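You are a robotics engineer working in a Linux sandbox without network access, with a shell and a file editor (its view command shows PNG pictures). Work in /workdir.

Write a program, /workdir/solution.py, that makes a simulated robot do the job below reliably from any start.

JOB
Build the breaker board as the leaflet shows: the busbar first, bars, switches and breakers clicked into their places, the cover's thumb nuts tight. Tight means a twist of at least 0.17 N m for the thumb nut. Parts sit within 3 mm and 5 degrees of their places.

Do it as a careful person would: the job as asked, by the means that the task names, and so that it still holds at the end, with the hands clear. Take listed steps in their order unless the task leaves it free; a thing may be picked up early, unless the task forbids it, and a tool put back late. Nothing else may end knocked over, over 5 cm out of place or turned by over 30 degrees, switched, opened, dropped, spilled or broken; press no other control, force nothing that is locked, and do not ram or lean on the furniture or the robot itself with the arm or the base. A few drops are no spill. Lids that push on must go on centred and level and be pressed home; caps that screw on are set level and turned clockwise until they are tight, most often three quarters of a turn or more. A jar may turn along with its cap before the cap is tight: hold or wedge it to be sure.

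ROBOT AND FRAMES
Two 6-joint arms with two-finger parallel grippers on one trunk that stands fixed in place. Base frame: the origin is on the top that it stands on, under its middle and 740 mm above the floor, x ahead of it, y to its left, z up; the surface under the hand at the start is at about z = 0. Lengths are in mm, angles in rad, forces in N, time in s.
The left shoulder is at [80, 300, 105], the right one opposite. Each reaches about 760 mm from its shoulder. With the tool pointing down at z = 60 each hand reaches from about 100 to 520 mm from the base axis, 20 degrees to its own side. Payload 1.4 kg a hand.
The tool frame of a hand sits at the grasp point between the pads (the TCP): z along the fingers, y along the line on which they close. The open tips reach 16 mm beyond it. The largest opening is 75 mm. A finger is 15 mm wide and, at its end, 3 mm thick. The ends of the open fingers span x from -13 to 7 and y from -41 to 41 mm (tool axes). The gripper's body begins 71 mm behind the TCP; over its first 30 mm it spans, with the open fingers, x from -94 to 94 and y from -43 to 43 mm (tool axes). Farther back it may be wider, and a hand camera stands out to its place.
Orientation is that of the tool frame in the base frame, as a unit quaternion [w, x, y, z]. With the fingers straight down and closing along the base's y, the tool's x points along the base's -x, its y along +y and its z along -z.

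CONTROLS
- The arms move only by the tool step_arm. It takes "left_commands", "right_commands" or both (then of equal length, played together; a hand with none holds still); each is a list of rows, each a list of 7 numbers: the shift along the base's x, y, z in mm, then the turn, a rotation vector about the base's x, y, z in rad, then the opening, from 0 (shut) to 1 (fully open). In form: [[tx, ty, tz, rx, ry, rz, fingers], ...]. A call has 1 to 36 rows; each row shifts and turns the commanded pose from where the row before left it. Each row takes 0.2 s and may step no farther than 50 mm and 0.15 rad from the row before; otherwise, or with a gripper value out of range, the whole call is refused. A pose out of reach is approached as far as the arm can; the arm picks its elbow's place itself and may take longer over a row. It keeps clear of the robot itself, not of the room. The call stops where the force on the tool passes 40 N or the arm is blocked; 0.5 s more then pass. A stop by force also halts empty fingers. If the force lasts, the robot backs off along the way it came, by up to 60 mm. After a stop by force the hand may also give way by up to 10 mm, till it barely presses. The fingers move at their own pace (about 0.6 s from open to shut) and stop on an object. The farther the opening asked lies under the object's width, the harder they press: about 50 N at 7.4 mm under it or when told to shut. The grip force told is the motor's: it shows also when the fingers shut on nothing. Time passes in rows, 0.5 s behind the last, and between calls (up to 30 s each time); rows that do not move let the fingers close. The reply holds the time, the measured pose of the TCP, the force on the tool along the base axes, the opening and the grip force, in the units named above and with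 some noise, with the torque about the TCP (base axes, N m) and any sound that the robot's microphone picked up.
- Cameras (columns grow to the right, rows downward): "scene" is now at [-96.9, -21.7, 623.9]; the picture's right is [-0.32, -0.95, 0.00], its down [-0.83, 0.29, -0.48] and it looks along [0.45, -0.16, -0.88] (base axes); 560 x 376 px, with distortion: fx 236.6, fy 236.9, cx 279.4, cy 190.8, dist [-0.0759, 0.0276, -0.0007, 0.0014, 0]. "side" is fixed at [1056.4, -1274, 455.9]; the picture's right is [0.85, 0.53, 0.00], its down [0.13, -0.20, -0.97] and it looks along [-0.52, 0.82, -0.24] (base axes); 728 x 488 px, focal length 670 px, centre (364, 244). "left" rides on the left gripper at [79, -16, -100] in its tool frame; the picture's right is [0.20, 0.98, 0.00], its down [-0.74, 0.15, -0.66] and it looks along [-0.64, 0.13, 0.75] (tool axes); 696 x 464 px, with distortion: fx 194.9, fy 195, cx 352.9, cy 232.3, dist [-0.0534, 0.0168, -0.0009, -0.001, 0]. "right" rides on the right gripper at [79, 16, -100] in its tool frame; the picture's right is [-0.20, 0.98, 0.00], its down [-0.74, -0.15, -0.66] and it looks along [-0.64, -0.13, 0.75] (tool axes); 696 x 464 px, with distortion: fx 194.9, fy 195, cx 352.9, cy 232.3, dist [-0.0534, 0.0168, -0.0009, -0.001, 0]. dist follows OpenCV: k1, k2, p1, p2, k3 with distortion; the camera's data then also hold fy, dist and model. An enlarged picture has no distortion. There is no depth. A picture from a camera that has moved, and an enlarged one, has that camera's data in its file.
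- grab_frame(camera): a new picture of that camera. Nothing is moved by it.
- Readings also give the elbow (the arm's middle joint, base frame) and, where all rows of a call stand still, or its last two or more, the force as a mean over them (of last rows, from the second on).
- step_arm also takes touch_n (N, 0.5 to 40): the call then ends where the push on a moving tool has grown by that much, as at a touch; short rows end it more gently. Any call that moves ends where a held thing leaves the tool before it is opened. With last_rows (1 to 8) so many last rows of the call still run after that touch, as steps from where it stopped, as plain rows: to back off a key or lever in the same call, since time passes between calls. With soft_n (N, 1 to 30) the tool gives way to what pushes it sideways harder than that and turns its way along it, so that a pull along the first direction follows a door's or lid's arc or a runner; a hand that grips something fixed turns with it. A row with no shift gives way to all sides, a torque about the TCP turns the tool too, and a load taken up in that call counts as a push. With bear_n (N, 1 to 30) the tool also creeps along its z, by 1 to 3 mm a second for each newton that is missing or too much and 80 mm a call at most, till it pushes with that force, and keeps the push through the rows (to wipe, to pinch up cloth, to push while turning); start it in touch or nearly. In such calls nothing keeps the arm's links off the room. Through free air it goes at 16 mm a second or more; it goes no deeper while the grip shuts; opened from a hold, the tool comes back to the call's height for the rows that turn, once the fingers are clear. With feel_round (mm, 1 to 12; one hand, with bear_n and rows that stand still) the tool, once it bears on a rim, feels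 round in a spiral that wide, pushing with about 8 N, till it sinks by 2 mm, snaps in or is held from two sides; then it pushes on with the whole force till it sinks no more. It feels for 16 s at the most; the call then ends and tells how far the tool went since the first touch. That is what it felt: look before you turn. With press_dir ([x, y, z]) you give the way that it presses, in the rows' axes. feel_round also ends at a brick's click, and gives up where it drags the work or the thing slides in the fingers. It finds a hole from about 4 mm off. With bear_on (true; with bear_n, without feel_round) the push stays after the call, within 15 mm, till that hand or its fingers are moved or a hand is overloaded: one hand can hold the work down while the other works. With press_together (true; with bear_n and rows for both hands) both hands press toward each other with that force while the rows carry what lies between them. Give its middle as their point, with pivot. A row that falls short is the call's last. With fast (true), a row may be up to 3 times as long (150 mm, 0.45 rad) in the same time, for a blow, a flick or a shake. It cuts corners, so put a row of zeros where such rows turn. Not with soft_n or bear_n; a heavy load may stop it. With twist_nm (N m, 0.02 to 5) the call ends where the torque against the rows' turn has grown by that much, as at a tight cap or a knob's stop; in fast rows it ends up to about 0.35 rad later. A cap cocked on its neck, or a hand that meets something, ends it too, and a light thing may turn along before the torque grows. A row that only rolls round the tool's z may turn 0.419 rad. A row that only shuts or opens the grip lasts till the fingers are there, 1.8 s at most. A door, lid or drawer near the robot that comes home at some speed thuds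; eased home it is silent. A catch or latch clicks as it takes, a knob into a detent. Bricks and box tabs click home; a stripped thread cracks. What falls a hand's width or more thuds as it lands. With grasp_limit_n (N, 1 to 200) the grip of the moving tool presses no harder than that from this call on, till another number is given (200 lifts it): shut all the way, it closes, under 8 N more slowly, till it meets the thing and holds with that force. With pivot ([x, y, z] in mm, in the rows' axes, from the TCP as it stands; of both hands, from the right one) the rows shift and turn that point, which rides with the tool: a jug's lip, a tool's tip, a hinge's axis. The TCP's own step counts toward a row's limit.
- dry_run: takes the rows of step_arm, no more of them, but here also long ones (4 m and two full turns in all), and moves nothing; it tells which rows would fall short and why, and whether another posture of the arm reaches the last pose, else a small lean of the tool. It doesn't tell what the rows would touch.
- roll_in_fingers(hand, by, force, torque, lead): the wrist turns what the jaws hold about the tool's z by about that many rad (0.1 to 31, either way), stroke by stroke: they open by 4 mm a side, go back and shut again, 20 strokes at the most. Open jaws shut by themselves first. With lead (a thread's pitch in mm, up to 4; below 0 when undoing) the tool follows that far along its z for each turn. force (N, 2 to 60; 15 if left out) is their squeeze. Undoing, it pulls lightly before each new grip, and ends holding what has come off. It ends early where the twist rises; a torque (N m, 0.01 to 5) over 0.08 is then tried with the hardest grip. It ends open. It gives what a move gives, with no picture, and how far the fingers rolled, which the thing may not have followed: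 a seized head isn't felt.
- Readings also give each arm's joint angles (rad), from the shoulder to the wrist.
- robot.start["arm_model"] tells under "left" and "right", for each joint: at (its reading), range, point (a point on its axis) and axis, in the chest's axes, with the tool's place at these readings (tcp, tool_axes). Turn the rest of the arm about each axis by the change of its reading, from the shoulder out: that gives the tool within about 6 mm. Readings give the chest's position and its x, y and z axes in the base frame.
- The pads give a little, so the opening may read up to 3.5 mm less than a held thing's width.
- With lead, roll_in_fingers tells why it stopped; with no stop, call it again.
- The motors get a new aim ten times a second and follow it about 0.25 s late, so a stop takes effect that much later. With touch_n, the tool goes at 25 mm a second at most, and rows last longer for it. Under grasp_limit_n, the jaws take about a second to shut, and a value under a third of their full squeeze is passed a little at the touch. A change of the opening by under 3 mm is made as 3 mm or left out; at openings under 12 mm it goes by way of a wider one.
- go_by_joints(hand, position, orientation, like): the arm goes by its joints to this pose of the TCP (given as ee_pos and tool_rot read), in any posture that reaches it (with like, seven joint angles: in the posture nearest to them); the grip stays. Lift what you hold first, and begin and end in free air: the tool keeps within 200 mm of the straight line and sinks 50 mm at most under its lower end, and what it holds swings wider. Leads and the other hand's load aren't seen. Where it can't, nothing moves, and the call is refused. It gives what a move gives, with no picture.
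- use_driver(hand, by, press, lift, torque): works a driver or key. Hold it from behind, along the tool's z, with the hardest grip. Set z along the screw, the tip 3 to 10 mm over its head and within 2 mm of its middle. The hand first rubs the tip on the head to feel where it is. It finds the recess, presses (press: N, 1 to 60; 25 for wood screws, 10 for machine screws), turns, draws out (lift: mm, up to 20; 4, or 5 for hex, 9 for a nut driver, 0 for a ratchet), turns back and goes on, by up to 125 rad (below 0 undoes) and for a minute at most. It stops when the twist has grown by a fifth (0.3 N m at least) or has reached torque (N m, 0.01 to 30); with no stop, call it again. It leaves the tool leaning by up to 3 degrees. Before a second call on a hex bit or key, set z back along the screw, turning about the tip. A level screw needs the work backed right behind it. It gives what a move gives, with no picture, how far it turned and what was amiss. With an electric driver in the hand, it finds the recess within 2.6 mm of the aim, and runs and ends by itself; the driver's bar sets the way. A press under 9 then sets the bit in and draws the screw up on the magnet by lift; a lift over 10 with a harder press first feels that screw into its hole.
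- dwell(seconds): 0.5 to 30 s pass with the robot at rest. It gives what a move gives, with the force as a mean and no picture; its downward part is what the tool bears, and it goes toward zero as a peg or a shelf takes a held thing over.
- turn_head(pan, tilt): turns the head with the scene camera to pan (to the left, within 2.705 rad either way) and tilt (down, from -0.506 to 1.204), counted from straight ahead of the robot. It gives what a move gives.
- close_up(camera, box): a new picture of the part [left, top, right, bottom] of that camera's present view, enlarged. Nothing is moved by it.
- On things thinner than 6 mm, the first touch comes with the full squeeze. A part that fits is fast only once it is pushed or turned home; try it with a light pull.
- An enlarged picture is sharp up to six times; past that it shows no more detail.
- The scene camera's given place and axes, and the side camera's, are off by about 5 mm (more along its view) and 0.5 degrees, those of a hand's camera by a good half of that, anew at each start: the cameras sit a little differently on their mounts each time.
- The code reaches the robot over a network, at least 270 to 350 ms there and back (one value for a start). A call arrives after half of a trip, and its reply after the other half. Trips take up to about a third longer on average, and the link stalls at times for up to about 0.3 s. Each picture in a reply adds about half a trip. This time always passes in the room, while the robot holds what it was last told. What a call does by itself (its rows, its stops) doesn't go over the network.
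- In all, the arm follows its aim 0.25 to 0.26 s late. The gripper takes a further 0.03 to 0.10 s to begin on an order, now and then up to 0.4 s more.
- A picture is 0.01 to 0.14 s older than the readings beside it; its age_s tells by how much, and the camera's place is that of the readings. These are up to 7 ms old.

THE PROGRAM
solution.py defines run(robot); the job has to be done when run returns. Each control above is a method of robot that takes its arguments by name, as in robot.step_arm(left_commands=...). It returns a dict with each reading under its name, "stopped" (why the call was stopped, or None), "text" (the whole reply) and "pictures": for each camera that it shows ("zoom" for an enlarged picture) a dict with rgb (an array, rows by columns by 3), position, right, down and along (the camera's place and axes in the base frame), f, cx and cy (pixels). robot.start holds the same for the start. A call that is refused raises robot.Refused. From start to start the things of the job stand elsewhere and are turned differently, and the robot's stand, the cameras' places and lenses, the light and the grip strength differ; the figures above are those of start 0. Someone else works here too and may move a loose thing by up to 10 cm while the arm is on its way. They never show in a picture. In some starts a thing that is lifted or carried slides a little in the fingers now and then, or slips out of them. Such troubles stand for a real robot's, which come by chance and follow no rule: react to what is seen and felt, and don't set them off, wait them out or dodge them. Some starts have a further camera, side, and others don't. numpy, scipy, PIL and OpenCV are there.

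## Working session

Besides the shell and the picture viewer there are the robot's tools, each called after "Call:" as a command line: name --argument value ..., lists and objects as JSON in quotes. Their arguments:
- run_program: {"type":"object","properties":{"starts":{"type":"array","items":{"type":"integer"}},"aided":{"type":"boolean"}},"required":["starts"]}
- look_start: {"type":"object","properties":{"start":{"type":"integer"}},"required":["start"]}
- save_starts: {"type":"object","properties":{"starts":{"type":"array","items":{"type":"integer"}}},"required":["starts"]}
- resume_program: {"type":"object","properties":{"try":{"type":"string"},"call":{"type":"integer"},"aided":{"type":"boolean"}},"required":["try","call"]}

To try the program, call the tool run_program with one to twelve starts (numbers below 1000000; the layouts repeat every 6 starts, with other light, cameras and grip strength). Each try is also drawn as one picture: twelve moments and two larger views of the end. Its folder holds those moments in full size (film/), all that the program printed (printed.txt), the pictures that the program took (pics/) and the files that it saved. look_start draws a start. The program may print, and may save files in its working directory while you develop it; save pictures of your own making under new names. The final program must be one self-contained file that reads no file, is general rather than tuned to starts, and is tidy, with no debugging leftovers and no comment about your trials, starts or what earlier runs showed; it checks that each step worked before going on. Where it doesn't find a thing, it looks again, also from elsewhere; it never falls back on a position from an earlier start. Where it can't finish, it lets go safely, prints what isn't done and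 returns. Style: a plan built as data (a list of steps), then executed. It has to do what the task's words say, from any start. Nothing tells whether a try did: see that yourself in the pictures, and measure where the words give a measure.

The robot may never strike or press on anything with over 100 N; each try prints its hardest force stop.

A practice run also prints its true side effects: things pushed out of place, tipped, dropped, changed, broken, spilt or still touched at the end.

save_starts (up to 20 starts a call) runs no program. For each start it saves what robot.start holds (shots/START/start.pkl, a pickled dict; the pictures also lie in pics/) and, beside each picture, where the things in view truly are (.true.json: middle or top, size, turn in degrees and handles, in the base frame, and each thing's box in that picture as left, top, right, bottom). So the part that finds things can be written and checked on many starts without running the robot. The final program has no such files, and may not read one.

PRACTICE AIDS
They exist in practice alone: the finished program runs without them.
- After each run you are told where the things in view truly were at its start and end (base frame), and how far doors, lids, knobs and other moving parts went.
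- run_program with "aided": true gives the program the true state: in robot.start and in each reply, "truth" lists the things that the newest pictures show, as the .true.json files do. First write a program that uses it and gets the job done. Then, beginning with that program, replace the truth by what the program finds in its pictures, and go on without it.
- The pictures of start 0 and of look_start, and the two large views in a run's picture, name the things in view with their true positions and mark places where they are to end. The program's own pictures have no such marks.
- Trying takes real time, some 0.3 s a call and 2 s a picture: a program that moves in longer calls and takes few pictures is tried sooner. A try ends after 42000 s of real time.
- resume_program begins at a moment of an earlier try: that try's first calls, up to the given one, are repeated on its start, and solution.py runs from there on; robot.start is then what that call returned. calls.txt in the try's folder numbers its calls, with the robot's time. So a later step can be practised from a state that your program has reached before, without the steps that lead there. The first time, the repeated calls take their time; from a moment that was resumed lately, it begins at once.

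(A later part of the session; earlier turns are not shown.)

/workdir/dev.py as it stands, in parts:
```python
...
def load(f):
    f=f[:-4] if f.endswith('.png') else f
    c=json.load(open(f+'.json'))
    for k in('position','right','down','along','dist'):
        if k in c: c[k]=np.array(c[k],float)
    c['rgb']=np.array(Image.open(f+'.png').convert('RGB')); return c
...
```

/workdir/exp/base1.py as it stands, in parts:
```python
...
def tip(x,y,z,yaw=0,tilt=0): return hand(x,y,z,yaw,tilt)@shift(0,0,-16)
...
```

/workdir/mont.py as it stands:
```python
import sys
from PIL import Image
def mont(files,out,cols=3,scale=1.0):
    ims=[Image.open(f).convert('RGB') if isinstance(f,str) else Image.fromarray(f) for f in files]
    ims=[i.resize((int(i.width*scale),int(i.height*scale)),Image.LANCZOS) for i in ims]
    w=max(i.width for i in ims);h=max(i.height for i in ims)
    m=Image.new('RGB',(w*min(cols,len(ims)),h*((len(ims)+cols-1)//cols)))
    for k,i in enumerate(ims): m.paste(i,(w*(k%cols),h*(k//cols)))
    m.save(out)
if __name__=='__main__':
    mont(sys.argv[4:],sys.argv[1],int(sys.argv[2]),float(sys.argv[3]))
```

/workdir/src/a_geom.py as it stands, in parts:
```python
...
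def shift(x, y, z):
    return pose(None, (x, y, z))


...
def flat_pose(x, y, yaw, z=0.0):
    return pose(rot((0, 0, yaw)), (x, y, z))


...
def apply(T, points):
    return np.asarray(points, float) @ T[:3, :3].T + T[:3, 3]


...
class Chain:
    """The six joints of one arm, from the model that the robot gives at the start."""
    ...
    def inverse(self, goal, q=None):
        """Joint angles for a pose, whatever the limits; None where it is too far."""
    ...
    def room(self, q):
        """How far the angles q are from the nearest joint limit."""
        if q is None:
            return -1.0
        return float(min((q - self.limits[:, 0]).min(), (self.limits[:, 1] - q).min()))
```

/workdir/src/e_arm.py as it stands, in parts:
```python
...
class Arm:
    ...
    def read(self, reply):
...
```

View /workdir/pics/m.png

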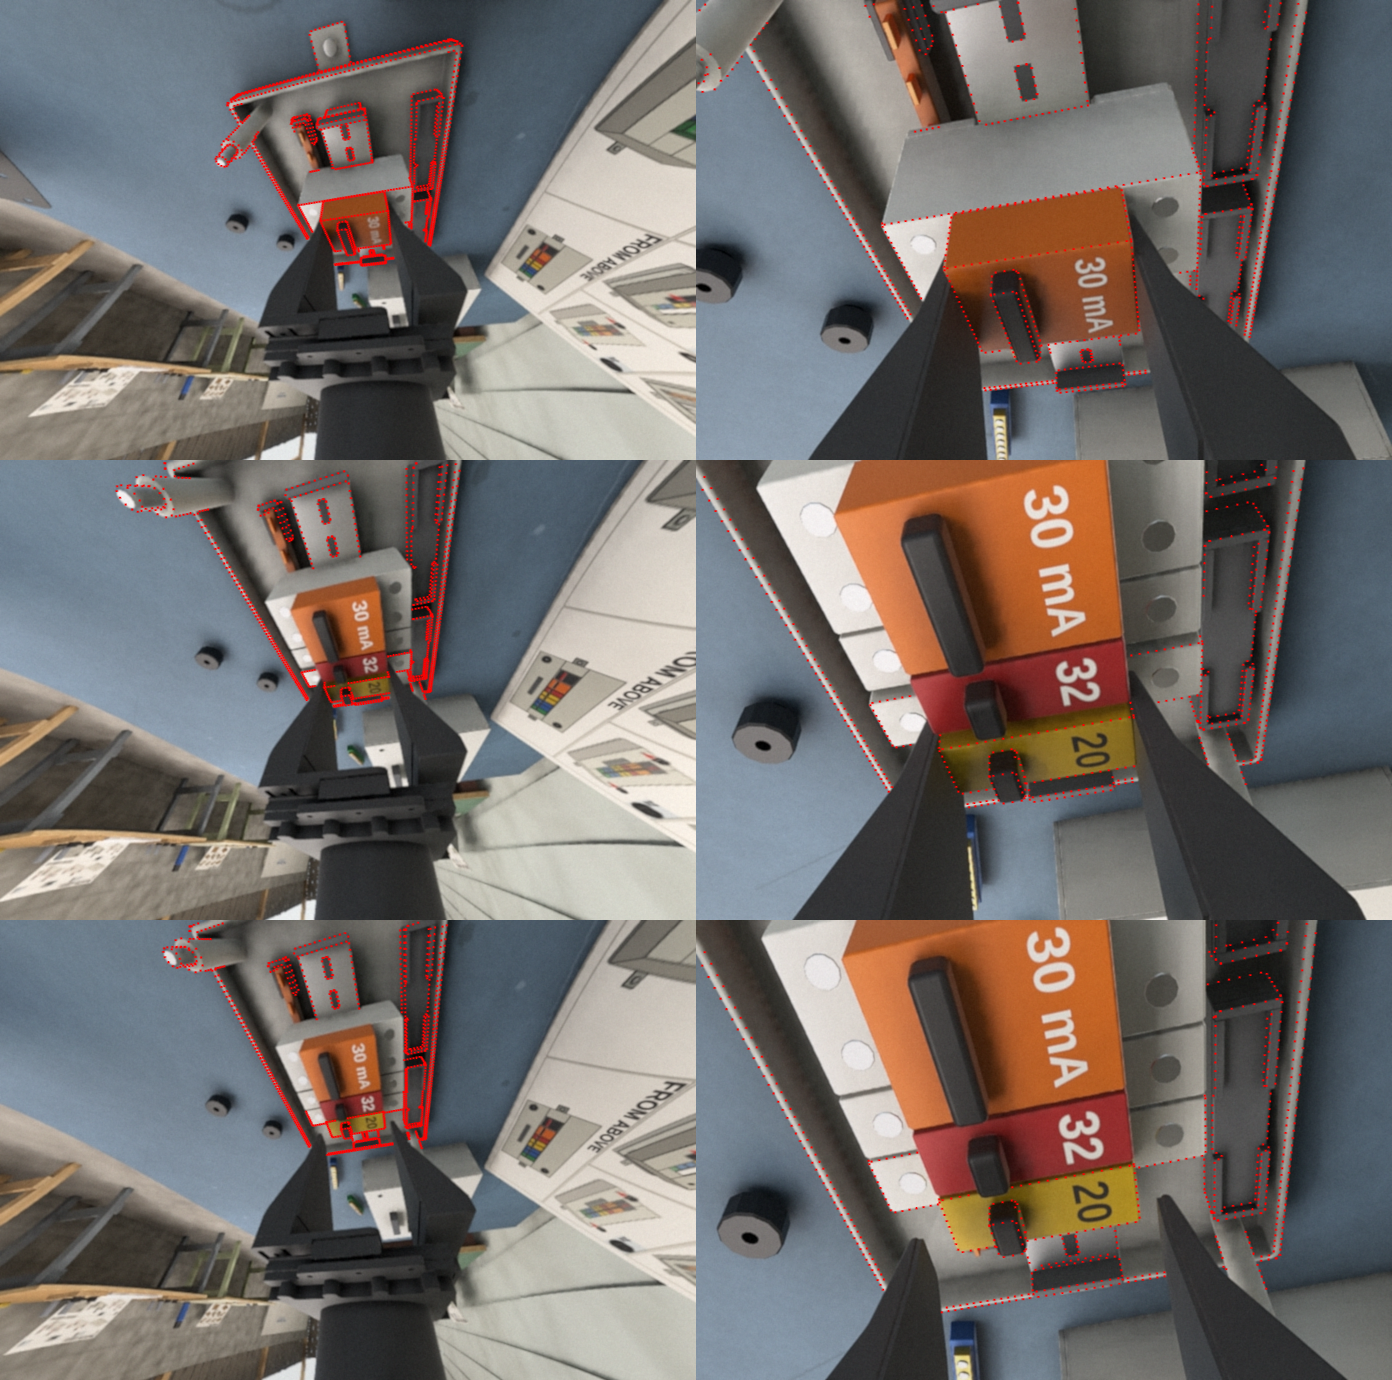

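```bash
cd /workdir
cat > t.py <<'EOF'
from dev import *
exec(open('exp/base1.py').read())
s=pickle.load(open('shots/6/start.pkl','rb'))
c=Chain(s['arm_model']['right'],np.array(s['chest position']))
B=flat_pose(410.2,-155.8,np.radians(-45))
for k in range(6):
    st=json.load(open(f'shots/{k}/pics/000_scene.true.json')); st=st if isinstance(st,list) else st['things']
    t=[t for t in st if 'cover' in t['name']][0]; C=flat_pose(*t['centre'][:2],np.radians(t['yaw'])); print(k,t['centre'],t['yaw'])
    for tilt in (20,30,35,40,45,50):
        G=tip(-3,-38.3,68,0,tilt)
        print('   ',tilt,[round(c.room(c.inverse(T@shift(0,0,z)@G)),2) for T,z in((C,0),(C,20),(C,50),(B,10),(B,60),(B,115))])
for tilt in (0,5,10,15,20):
    G=tip(-3,-38.3,68,0,tilt); print(tilt,[round(c.room(c.inverse(B@shift(0,0,z)@G)),2) for z in(10,60,115)])
for nm,P in(('near',(-102,-62)),('far',(102,62))):
  p=apply(B,(*P,0)); print(nm,p)
  for tilt in(0,10,20,25,30,35):
    print(tilt,[ (y,round(c.room(c.inverse(tip(p[0],p[1],83,y,tilt))),2)) for y in range(-120,150,20)])
EOF
python3 t.py
```

```text
0 [661.0, -305.0, 41.0] -43.0
    20 [-1.0, -1.0, -1.0, 0.44, 0.24, 0.01]
    30 [-1.0, -1.0, -1.0, 0.5, 0.3, 0.07]
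    35 [0.39, -1.0, -1.0, 0.53, 0.33, 0.1]
    40 [0.62, 0.52, -1.0, 0.55, 0.35, 0.13]
    45 [0.81, 0.72, 0.58, 0.57, 0.37, 0.15]
    50 [0.93, 0.9, 0.78, 0.58, 0.38, 0.16]
1 [636.0, -340.0, 41.0] -42.0
    20 [-1.0, -1.0, -1.0, 0.44, 0.24, 0.01]
    30 [0.41, 0.27, -1.0, 0.5, 0.3, 0.07]
    35 [0.62, 0.53, 0.35, 0.53, 0.33, 0.1]
    40 [0.79, 0.71, 0.57, 0.55, 0.35, 0.13]
    45 [0.95, 0.88, 0.76, 0.57, 0.37, 0.15]
    50 [0.99, 0.99, 0.93, 0.58, 0.38, 0.16]
2 [665.0, -325.0, 41.0] -51.0
    20 [-1.0, -1.0, -1.0, 0.44, 0.24, 0.01]
    30 [-1.0, -1.0, -1.0, 0.5, 0.3, 0.07]
    35 [-1.0, -1.0, -1.0, 0.53, 0.33, 0.1]
    40 [0.46, 0.29, -1.0, 0.55, 0.35, 0.13]
    45 [0.66, 0.56, 0.37, 0.57, 0.37, 0.15]
    50 [0.83, 0.75, 0.61, 0.58, 0.38, 0.16]
3 [700.0, -302.0, 41.0] -52.0
    20 [-1.0, -1.0, -1.0, 0.44, 0.24, 0.01]
    30 [-1.0, -1.0, -1.0, 0.5, 0.3, 0.07]
    35 [-1.0, -1.0, -1.0, 0.53, 0.33, 0.1]
    40 [-1.0, -1.0, -1.0, 0.55, 0.35, 0.13]
    45 [-1.0, -1.0, -1.0, 0.57, 0.37, 0.15]
    50 [0.31, -1.0, -1.0, 0.58, 0.38, 0.16]
4 [675.0, -326.0, 41.0] -45.0
    20 [-1.0, -1.0, -1.0, 0.44, 0.24, 0.01]
    30 [-1.0, -1.0, -1.0, 0.5, 0.3, 0.07]
    35 [-1.0, -1.0, -1.0, 0.53, 0.33, 0.1]
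    40 [0.52, 0.23, -1.0, 0.55, 0.35, 0.13]
    45 [0.74, 0.65, 0.46, 0.57, 0.37, 0.15]
    50 [0.92, 0.85, 0.71, 0.58, 0.38, 0.16]
5 [673.0, -363.0, 41.0] -47.0
    20 [-1.0, -1.0, -1.0, 0.44, 0.24, 0.01]
    30 [-1.0, -1.0, -1.0, 0.5, 0.3, 0.07]
    35 [-1.0, -1.0, -1.0, 0.53, 0.33, 0.1]
    40 [0.55, 0.34, -1.0, 0.55, 0.35, 0.13]
    45 [0.76, 0.67, 0.5, 0.57, 0.37, 0.15]
    50 [0.95, 0.87, 0.74, 0.58, 0.38, 0.16]
0 [0.28, 0.08, -0.18]
5 [0.32, 0.12, -0.13]
10 [0.36, 0.17, -0.08]
15 [0.4, 0.2, -0.03]
20 [0.44, 0.24, 0.01]
near [ 294.2 -127.5    0. ]
0 [(-120, -0.6), (-100, -0.2), (-80, 0.17), (-60, 0.32), (-40, 0.31), (-20, 0.31), (0, 0.3), (20, 0.29), (40, 0.29), (60, 0.3), (80, 0.3), (100, 0.31), (120, 0.32), (140, 0.32)]
10 [(-120, -0.66), (-100, -0.3), (-80, 0.06), (-60, 0.29), (-40, 0.35), (-20, 0.4), (0, 0.45), (20, 0.47), (40, 0.48), (60, 0.47), (80, 0.43), (100, 0.39), (120, 0.33), (140, 0.27)]
20 [(-120, -0.72), (-100, -0.4), (-80, -0.06), (-60, 0.24), (-40, 0.37), (-20, 0.49), (0, 0.59), (20, 0.65), (40, 0.67), (60, 0.64), (80, 0.56), (100, 0.45), (120, 0.32), (140, 0.16)]
25 [(-120, -0.75), (-100, -0.45), (-80, -0.13), (-60, 0.2), (-40, 0.37), (-20, 0.53), (0, 0.66), (20, 0.74), (40, 0.76), (60, 0.72), (80, 0.62), (100, 0.47), (120, 0.31), (140, 0.1)]
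30 [(-120, -0.78), (-100, -0.5), (-80, -0.19), (-60, 0.16), (-40, 0.36), (-20, 0.57), (0, 0.73), (20, 0.83), (40, 0.85), (60, 0.81), (80, 0.68), (100, 0.5), (120, 0.29), (140, 0.03)]
35 [(-120, -0.8), (-100, -0.55), (-80, -0.26), (-60, 0.09), (-40, 0.35), (-20, 0.6), (0, 0.81), (20, 0.78), (40, 0.76), (60, 0.8), (80, 0.74), (100, 0.51), (120, 0.26), (140, -0.05)]
far [ 526.2 -184.1    0. ]
0 [(-120, -0.21), (-100, -0.04), (-80, -0.21), (-60, -1.0), (-40, -1.0), (-20, -1.0), (0, -1.0), (20, -1.0), (40, -1.0), (60, -1.0), (80, -1.0), (100, -1.0), (120, -0.09), (140, -0.06)]
10 [(-120, -1.0), (-100, -1.0), (-80, -1.0), (-60, -1.0), (-40, -1.0), (-20, -1.0), (0, -1.0), (20, -1.0), (40, -1.0), (60, -1.0), (80, -1.0), (100, -1.0), (120, -1.0), (140, -1.0)]
20 [(-120, -1.0), (-100, -1.0), (-80, -1.0), (-60, -0.01), (-40, 0.21), (-20, 0.35), (0, 0.43), (20, 0.45), (40, 0.39), (60, 0.27), (80, 0.09), (100, -1.0), (120, -1.0), (140, -1.0)]
25 [(-120, -1.0), (-100, -1.0), (-80, -1.0), (-60, 0.04), (-40, 0.32), (-20, 0.5), (0, 0.6), (20, 0.62), (40, 0.55), (60, 0.4), (80, 0.17), (100, -1.0), (120, -1.0), (140, -1.0)]
30 [(-120, -1.0), (-100, -1.0), (-80, -1.0), (-60, 0.09), (-40, 0.42), (-20, 0.64), (0, 0.76), (20, 0.78), (40, 0.7), (60, 0.52), (80, 0.24), (100, -1.0), (120, -1.0), (140, -1.0)]
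35 [(-120, -1.0), (-100, -1.0), (-80, -1.0), (-60, 0.13), (-40, 0.52), (-20, 0.78), (0, 0.91), (20, 0.94), (40, 0.84), (60, 0.63), (80, 0.3), (100, -1.0), (120, -1.0), (140, -1.0)]
```

```bash
cd /workdir && ls -la . src exp runs && wc -l src/*.py exp/*.py
```

```text
.:
total 176
drwxr-xr-x  9 agent agent  4096 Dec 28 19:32 .
drwxr-xr-x 22 root  root   4096 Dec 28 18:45 ..
drwxr-xr-x  2 agent agent  4096 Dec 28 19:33 __pycache__
-rw-r--r--  1 agent agent  2329 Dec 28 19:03 board.pkl
-rw-r--r--  1 agent agent  2210 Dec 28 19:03 board2.pkl
-rw-r--r--  1 agent agent  3291 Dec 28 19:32 board3.pkl
-rw-r--r--  1 agent agent 28561 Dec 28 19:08 cal.pkl
-rw-r--r--  1 agent agent  5942 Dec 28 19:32 dev.py
-rw-r--r--  1 agent agent   563 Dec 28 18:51 dump.py
drwxr-xr-x  2 agent agent  4096 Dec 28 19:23 exp
-rw-r--r--  1 agent agent   713 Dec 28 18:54 kin_test.py
-rwxr-xr-x  1 agent agent    88 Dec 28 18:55 mk
-rw-r--r--  1 agent agent  5791 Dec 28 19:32 models_dev.py
-rw-r--r--  1 agent agent   572 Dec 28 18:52 mont.py
drwxr-xr-x  2 agent agent  4096 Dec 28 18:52 pics
drwxr-xr-x 20 agent agent  4096 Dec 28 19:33 runs
drwxr-xr-x 20 agent agent  4096 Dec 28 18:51 shots
-rw-r--r--  1 agent agent 49502 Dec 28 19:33 solution.py
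drwxr-xr-x  2 agent agent  4096 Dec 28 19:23 src
drwxr-xr-x  3 agent agent  4096 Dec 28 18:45 start0
-rw-r--r--  1 agent agent  1021 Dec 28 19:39 t.py
-rw-r--r--  1 agent agent  1478 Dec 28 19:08 t2.py
-rw-r--r--  1 agent agent  1632 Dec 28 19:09 t3.py

exp:
total 48
drwxr-xr-x 2 agent agent 4096 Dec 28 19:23 .
drwxr-xr-x 9 agent agent 4096 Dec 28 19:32 ..
-rw-r--r-- 1 agent agent 2115 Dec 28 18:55 base0.py
-rw-r--r-- 1 agent agent 6592 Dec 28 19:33 base1.py
-rw-r--r-- 1 agent agent  847 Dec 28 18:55 e1.py
-rw-r--r-- 1 agent agent 1559 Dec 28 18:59 e2.py
-rw-r--r-- 1 agent agent  854 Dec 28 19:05 e3.py
-rw-r--r-- 1 agent agent  750 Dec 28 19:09 e4.py
-rw-r--r-- 1 agent agent 1524 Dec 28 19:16 e5.py
-rw-r--r-- 1 agent agent  956 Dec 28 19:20 e6.py
-rw-r--r-- 1 agent agent  673 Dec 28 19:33 e7.py

runs:
total 80
drwxr-xr-x 20 agent agent 4096 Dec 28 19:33 .
drwxr-xr-x  9 agent agent 4096 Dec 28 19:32 ..
drwxr-xr-x  3 agent agent 4096 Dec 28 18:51 002_start1
drwxr-xr-x  4 agent agent 4096 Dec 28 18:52 003_start0
drwxr-xr-x  4 agent agent 4096 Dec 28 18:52 003_start1
drwxr-xr-x  4 agent agent 4096 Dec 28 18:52 003_start2
drwxr-xr-x  4 agent agent 4096 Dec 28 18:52 003_start3
drwxr-xr-x  4 agent agent 4096 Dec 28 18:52 003_start4
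drwxr-xr-x  4 agent agent 4096 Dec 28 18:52 003_start5
drwxr-xr-x  4 agent agent 4096 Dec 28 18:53 004_start6
drwxr-xr-x  4 agent agent 4096 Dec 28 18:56 005_start6
drwxr-xr-x  4 agent agent 4096 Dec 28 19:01 006_start6
drwxr-xr-x  4 agent agent 4096 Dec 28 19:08 007_start6
drwxr-xr-x  4 agent agent 4096 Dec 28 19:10 008_start6
drwxr-xr-x  4 agent agent 4096 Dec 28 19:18 009_start6
drwxr-xr-x  4 agent agent 4096 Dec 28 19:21 010_start6
drwxr-xr-x  4 agent agent 4096 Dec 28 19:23 011_start6
drwxr-xr-x  4 agent agent 4096 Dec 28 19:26 012_start6
drwxr-xr-x  4 agent agent 4096 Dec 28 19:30 013_start6
drwxr-xr-x  4 agent agent 4096 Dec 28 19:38 014_start6

src:
total 60
drwxr-xr-x 2 agent agent  4096 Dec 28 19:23 .
drwxr-xr-x 9 agent agent  4096 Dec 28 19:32 ..
-rw-r--r-- 1 agent agent  3705 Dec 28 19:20 a_geom.py
-rw-r--r-- 1 agent agent  6135 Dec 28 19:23 b_shape.py
-rw-r--r-- 1 agent agent  4236 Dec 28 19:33 c_models.py
-rw-r--r-- 1 agent agent 10185 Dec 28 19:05 d_view.py
-rw-r--r-- 1 agent agent 10031 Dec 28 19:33 e_arm.py
-rw-r--r-- 1 agent agent  7945 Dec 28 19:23 f_world.py
  128 src/a_geom.py
  125 src/b_shape.py
   84 src/c_models.py
  200 src/d_view.py
  210 src/e_arm.py
  162 src/f_world.py
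   39 exp/base0.py
  113 exp/base1.py
   17 exp/e1.py
   23 exp/e2.py
   19 exp/e3.py
   18 exp/e4.py
   24 exp/e5.py
   18 exp/e6.py
   12 exp/e7.py
 1192 total
```

```bash
cd /workdir && cat src/a_geom.py src/b_shape.py src/c_models.py
```

```text
import functools
import itertools
import math
import numpy as np
import cv2
from scipy.spatial import ConvexHull
from scipy.spatial.transform import Rotation


# ---------------------------------------------------------------- geometry

def vec(*values):
    return np.array(values, float)


def unit(v):
    return v / np.linalg.norm(v)


def rot(rotvec):
    return cv2.Rodrigues(np.asarray(rotvec, float).reshape(3, 1))[0]


def rotvec_of(R):
    return Rotation.from_matrix(R).as_rotvec()


def pose(R=None, p=(0, 0, 0)):
    T = np.eye(4)
    if R is not None:
        T[:3, :3] = R
    T[:3, 3] = p
    return T


def shift(x, y, z):
    return pose(None, (x, y, z))


def turn(x, y, z):
    return pose(rot((x, y, z)))


def flat_pose(x, y, yaw, z=0.0):
    return pose(rot((0, 0, yaw)), (x, y, z))


def inv(T):
    return pose(T[:3, :3].T, -T[:3, :3].T @ T[:3, 3])


def apply(T, points):
    return np.asarray(points, float) @ T[:3, :3].T + T[:3, 3]


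def yaw_of(T):
    return math.atan2(T[1, 0], T[0, 0])


def gap(A, B):
    """The shift and the turn (base axes) that take pose A to pose B."""
    return B[:3, 3] - A[:3, 3], rotvec_of(B[:3, :3] @ A[:3, :3].T)


def between(A, B, share):
    d, w = gap(A, B)
    return pose(rot(w * share) @ A[:3, :3], A[:3, 3] + d * share)


def moved(T, d, w=(0, 0, 0)):
    return pose(rot(w) @ T[:3, :3], T[:3, 3] + np.asarray(d, float))


class Chain:
    """The six joints of one arm, from the model that the robot gives at the start."""

    USED = [0, 1, 3, 4, 5, 6]

    def __init__(self, model, chest):
        take = lambda key: np.array(model[key], float)[self.USED]
        self.at, self.limits = take('at'), take('range')
        self.points = take('point') + chest
        self.axes = np.array([unit(a) for a in take('axis')])
        u, _, vt = np.linalg.svd(np.array(model['tool_axes'], float).T)
        self.tool = pose(u @ vt, np.array(model['tcp']) + chest)

    def links(self, q):
        """The tool's pose, and each joint's point and axis, at the angles q."""
        R, p = np.eye(3), np.zeros(3)
        points, axes = np.empty((6, 3)), np.empty((6, 3))
        for i in range(6):
            points[i], axes[i] = R @ self.points[i] + p, R @ self.axes[i]
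            R = R @ rot(self.axes[i] * (q[i] - self.at[i]))
            p = points[i] - R @ self.points[i]
        return pose(R, p) @ self.tool, points, axes

    def forward(self, q):
        return self.links(q)[0]

    def jacobian(self, q):
        T, points, axes = self.links(q)
        return T, np.vstack([np.cross(axes, T[:3, 3] - points).T, axes.T])

    def inverse(self, goal, q=None):
        """Joint angles for a pose, whatever the limits; None where it is too far."""
        if q is None:
            d = goal[:3, 3] - self.points[0]
            q = self.at.copy()
            q[0] = math.atan2(d[1], d[0]) * self.axes[0][2]
            q[5] += rotvec_of(self.forward(q)[:3, :3].T @ goal[:3, :3])[2] * -self.axes[5][2]
        q = np.array(q, float)
        scale = vec(1, 1, 1, 200, 200, 200)
        for _ in range(40):
            T, J = self.jacobian(q)
            miss = np.concatenate(gap(T, goal)) * scale
            if np.abs(miss).max() < 0.02:
                q[5] = (q[5] + math.pi) % math.tau - math.pi
                return q
            J = J * scale[:, None]
            step = np.linalg.solve(J.T @ J + 25 * np.eye(6), J.T @ miss)
            q += step * min(1.0, 0.4 / np.abs(step).max())
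        return None

    def room(self, q):
        """How far the angles q are from the nearest joint limit."""
        if q is None:
            return -1.0
        return float(min((q - self.limits[:, 0]).min(), (self.limits[:, 1] - q).min()))


# ---------------------------------------------------------------- shapes

TABLE = (95, 120, 145)


class Solid:
    """A convex piece: its planes, and its edges with the normals of the faces that meet there."""

    def __init__(self, corners, colour, bevel=0.0):
        self.corners, self.colour, self.bevel = np.array(corners, float), colour, bevel
        self.span = None
        hull = ConvexHull(self.corners)
        _, first = np.unique(hull.equations.round(4) + 0.0, axis=0, return_index=True)
        self.planes = hull.equations[first]
        self.edges = {}
        for i, face in enumerate(hull.simplices):
            for k, j in enumerate(hull.neighbors[i]):
                n1, n2 = hull.equations[i, :3], hull.equations[j, :3]
                if n1 @ n2 < 0.9999:
                    self.edges[tuple(sorted(np.delete(face, k)))] = (n1, n2)

    def edge_points(self, spacing):
        """Rows of point, direction, the two normals and the bevel."""
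        rows = []
        for (i, j), (n1, n2) in sorted(self.edges.items()):
            a, b = self.corners[i], self.corners[j]
            length = np.linalg.norm(b - a)
            if length > 1.2:
                count = max(1, round(length / spacing))
                rest = [*(b - a) / length, *n1, *n2, self.bevel]
                rows += [[*(a + (b - a) * (k + 0.5) / count), *rest] for k in range(count)]
        return rows


def box(x, y, z, colour, bevel=0.0):
    """A block by its spans along x, y and z; a single number is a half width."""
    spans = [(-s, s) if np.isscalar(s) else sorted(s) for s in (x, y, z)]
    solid = Solid([(a, b, c) for a in spans[0] for b in spans[1] for c in spans[2]], colour, bevel)
    solid.span = np.array(spans, float).T
    return solid


def rod(x, y, radius, z, colour, sides=12):
    """An upright cylinder."""
    angles = np.arange(sides) * math.tau / sides
    return Solid([(x + radius * math.cos(a), y + radius * math.sin(a), h) for a in angles for h in z], colour)


class Shape:
    """A rigid thing made of convex pieces, with points along all of its edges."""

    def __init__(self, solids, spacing):
        boxes = [s for s in solids if s.span is not None]
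        self.hulls = [s for s in solids if s.span is None]
        self.boxes = np.array([s.span for s in boxes]).reshape(-1, 2, 3)
        self.colours = np.array([s.colour for s in boxes + self.hulls], float)
        self.edges = np.array([row for s in solids for row in s.edge_points(spacing)])
        corners = np.concatenate([s.corners for s in solids])
        points = np.concatenate([corners, self.edges[:, :3]])
        self.skin = points[np.unique((points / 4).round(), axis=0, return_index=True)[1]]
        self.low, self.high = corners.min(0), corners.max(0)
        self.middle = (self.low + self.high) / 2
        self.radius = np.linalg.norm(self.high - self.low) / 2

    def outline(self, eye):
        """Sharp corners, seen points and directions of the edges that face an eye at this place."""
        p, along, n1, n2, bevel = np.split(self.edges, [3, 6, 9, 12], axis=1)
        f1, f2 = (((eye - p) * n).sum(1, keepdims=True) for n in (n1, n2))
        out = np.where((f1 > 0) & (f2 > 0), n1 + n2, np.abs(f2) * n1 + np.abs(f1) * n2)
        out /= np.linalg.norm(out, axis=1, keepdims=True) + 1e-9
        facing = ((f1 > 0) | (f2 > 0))[:, 0]
        return p[facing], (p + bevel * (out - n1 - n2))[facing], along[facing]

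    def cast(self, eye, rays):
        """For each ray: how far it goes, and the colour and the normal that it meets."""
        rays = np.where(np.abs(rays) < 1e-9, 1e-9, rays)
        reach, which = np.full(len(rays), np.inf), np.zeros(len(rays), int)
        normal, rows = np.zeros((len(rays), 3)), np.arange(len(rays))
        if len(self.boxes):
            a, b = ((self.boxes[None, :, k] - eye) / rays[:, None] for k in (0, 1))
            entry = np.minimum(a, b)
            near, far = entry.max(2), np.maximum(a, b).min(2)
            near[(near > far) | (near < 0)] = np.inf
            which = near.argmin(1)
            reach = near[rows, which]
            face = entry[rows, which].argmax(1)
            normal[rows, face] = -np.sign(rays[rows, face])
        for k, hull in enumerate(self.hulls):
            rate = rays @ hull.planes[:, :3].T + 1e-12
            cross = -(hull.planes[:, :3] @ eye + hull.planes[:, 3]) / rate
            entry = np.where(rate < 0, cross, -np.inf)
            near, far = entry.max(1), np.where(rate > 0, cross, np.inf).min(1)
            hit = (near > 0) & (near < far) & (near < reach)
            reach[hit], which[hit] = near[hit], len(self.boxes) + k
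            normal[hit] = hull.planes[entry[hit].argmax(1), :3]
        return reach, self.colours[which], normal

    def distance(self, points):
        """Roughly how far points of its own frame are from the shape; below 0 inside."""
        least = np.full(len(points), np.inf)
        if len(self.boxes):
            out = np.maximum(self.boxes[None, :, 0] - points[:, None], points[:, None] - self.boxes[None, :, 1])
            least = (np.linalg.norm(np.maximum(out, 0), axis=2) + np.minimum(out.max(2), 0)).min(1)
        for hull in self.hulls:
            least = np.minimum(least, (points @ hull.planes[:, :3].T + hull.planes[:, 3]).max(1))
        return least


def cast(bodies, eye, rays):
    """Distance, shaded colour, normal and body (-1: the table) that each ray meets."""
    reach = np.full(len(rays), 5000.0)
    colour = np.tile(vec(*TABLE), (len(rays), 1))
    normal = np.tile(vec(0, 0, 1), (len(rays), 1))
    owner = np.full(len(rays), -1)
    for k, (shape, T) in enumerate(bodies):
        to_middle = apply(T, shape.middle) - eye
        near = np.flatnonzero(to_middle @ to_middle - (rays @ to_middle) ** 2 < shape.radius ** 2)
        if len(near):
            t, c, n = shape.cast(apply(inv(T), eye), rays[near] @ T[:3, :3])
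            hit = t < reach[near]
            i = near[hit]
            reach[i], colour[i], normal[i], owner[i] = t[hit], c[hit], n[hit] @ T[:3, :3].T, k
    return reach, colour * (0.72 + 0.28 * normal[:, 2:]), normal, owner


# ---------------------------------------------------------------- the kit

GREY, DARK, STEEL, SLOT = (170, 170, 165), (85, 85, 90), (135, 135, 130), (60, 60, 60)
WHITE, BLACK, BRASS, COPPER = (225, 225, 220), (50, 48, 50), (170, 135, 60), (150, 70, 30)
PAINT = {'black': BLACK, 'orange': (228, 125, 55), 'red': (200, 55, 55),
         'yellow': (230, 195, 45), 'blue': (50, 100, 195), 'green': (55, 150, 80)}
PITCH = 18.0
POST = vec(102, 62)


def board_shape():
    solids = [box(116, 81, (0, 4.3), GREY), box(94, 17, (28.8, 30.2), STEEL), box(91.7, 14.4, (4, 28.8), GREY, 2)]
    for k in range(10):
        x = (k - 4.5) * PITCH
        solids.append(box((x - 5.45, x + 5.45), 2.45, (30.2, 30.25), SLOT))
    for a in (-1, 1):
        x = a * 48
        solids += [box((a * 116.1, a * 113), 81, (0, 22.1), GREY, 1), box(116, (a * 81, a * 77.9), (0, 22.1), GREY, 1),
                   box((a * 116, a * 138), 11.8, (0, 3), GREY), box((a * 90.7, a * 94.2), 17, (30, 41.7), DARK, 0.6),
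                   box((x - 41.4, x + 41.4), (54.5, 73.5), (4, 18), DARK, 0.6),
                   box((a * 88.7, a * 91.7), (-43.4, -29.4), (4, 14), DARK, 0.6),
                   rod(*a * POST, 5.8, (4, 73.2), WHITE), rod(*a * POST, 3.15, (73.2, 86.6), GREY)]
        for b in (-1, 1):
            solids += [box((a * 70, a * 91.7), (-36.4 + b * 7, -36.4 + b * 4.05), (4, 14), DARK, 0.6),
                       box((x + b * 41.4, x + b * 38.4), (54.5, 73.5), (18, 22), DARK, 0.6)]
            solids += [box((x + b * 12, x + b * 41.4), (64 + c * 9.5, 64 + c * 6.5), (18, 22), DARK, 0.6)
                       for c in (-1, 1)]
    return Shape(solids, 3.0)


def breaker_shape(colour, slots):
    half = slots * PITCH / 2 - 0.27
    return Shape([box(half, 42, (4, 46), WHITE, 0.7), box(half, (18, 42), (0, 6), WHITE, 0.7),
                  box(half, (-42, -18), (0, 6), WHITE, 0.7), box(half - 0.15, 22.3, (46, 66.4), PAINT[colour], 0.7),
                  box(half - 3.25, (-11.3, -4.8), (66.4, 74.2), BLACK, 1.2)], 2.0)


def bar_shape(colour):
    screws = [rod((k - 3) * 9.4, 0, 2.6, (18, 19), GREY) for k in range(7)]
    return Shape([box(38, 6.2, (0, 12), PAINT[colour], 0.8), box(34, 4, (12, 18), BRASS, 0.3)] + screws, 1.5)


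def busbar_shape():
    teeth = [box((x - 4, x + 4), 0.9, (14, 20), COPPER) for x in (np.arange(10) - 4.5) * PITCH]
    return Shape([box(88, 3.5, (0, 14), PAINT['orange'], 0.5)] + teeth, 2.0)


def cover_shape():
    solids = [box(39.3, (-43.3, -33.3), (64, 82), (105, 105, 105), 2)]
    for a in (-1, 1):
        solids += [box(120, (a * 23.5, a * 85), (61, 64), WHITE), box((a * 91.3, a * 120), 85, (61, 64), WHITE),
                   box(120, (a * 82, a * 85), (0, 64), WHITE), box((a * 117, a * 120), 85, (0, 64), WHITE),
                   rod(*a * POST, 3.9, (64, 64.05), SLOT)]
    return Shape(solids, 3.0)


def nut_shape():
    return Shape([rod(0, 0, 12.5, (0, 18), BLACK), rod(0, 0, 3.4, (18, 18.05), (15, 15, 15))], 1.5)


def finger_solids(opening):
    """Each finger by its cross-sections: height, near and far edge, inner and outer face."""
    sections = [(16, 3.9, -4.7, 0, 3.4), (8.4, 5.5, -15.4, 0, 4.2), (-9.4, 5.1, -29.2, 0.2, 7.4),
                (-55, 5.5, -65.3, 3.2, 26.2)]
    solids = []
    for a in (-1, 1):
        rings = [[(x, a * (opening / 2 + y), z)
                  for x, y in ((near, inner), (near, outer), (far, inner + 0.5 * (z < 12)), (far, inner + 2.6))]
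                 for z, near, far, inner, outer in sections]
        solids += [Solid(low + high, (55, 55, 57)) for low, high in zip(rings, rings[1:])]
    return solids


@functools.lru_cache(maxsize=None)
def hand_shape(side, opening):
    """The gripper with its camera and the wrist, in the tool frame."""
    y, reach = (16 if side == 'right' else -16), max(50, opening / 2 + 28)
    stalk = [(x, y + b, z + c) for x, z in ((70, -112), (-20, -165)) for b in (-6, 6) for c in (-6, 6)]
    return Shape(finger_solids(opening) + [
        box((-94, 7), reach, (-80, -55), BLACK), rod(-44, 0, 32, (-200, -80), BLACK, 8),
        box((-96, -70), 22, (-120, -80), BLACK), box((62, 96), (y - 17, y + 17), (-118, -84), BLACK),
        Solid(stalk, BLACK), box((-120, -10), 36, (-275, -135), BLACK)], 6.0)
```

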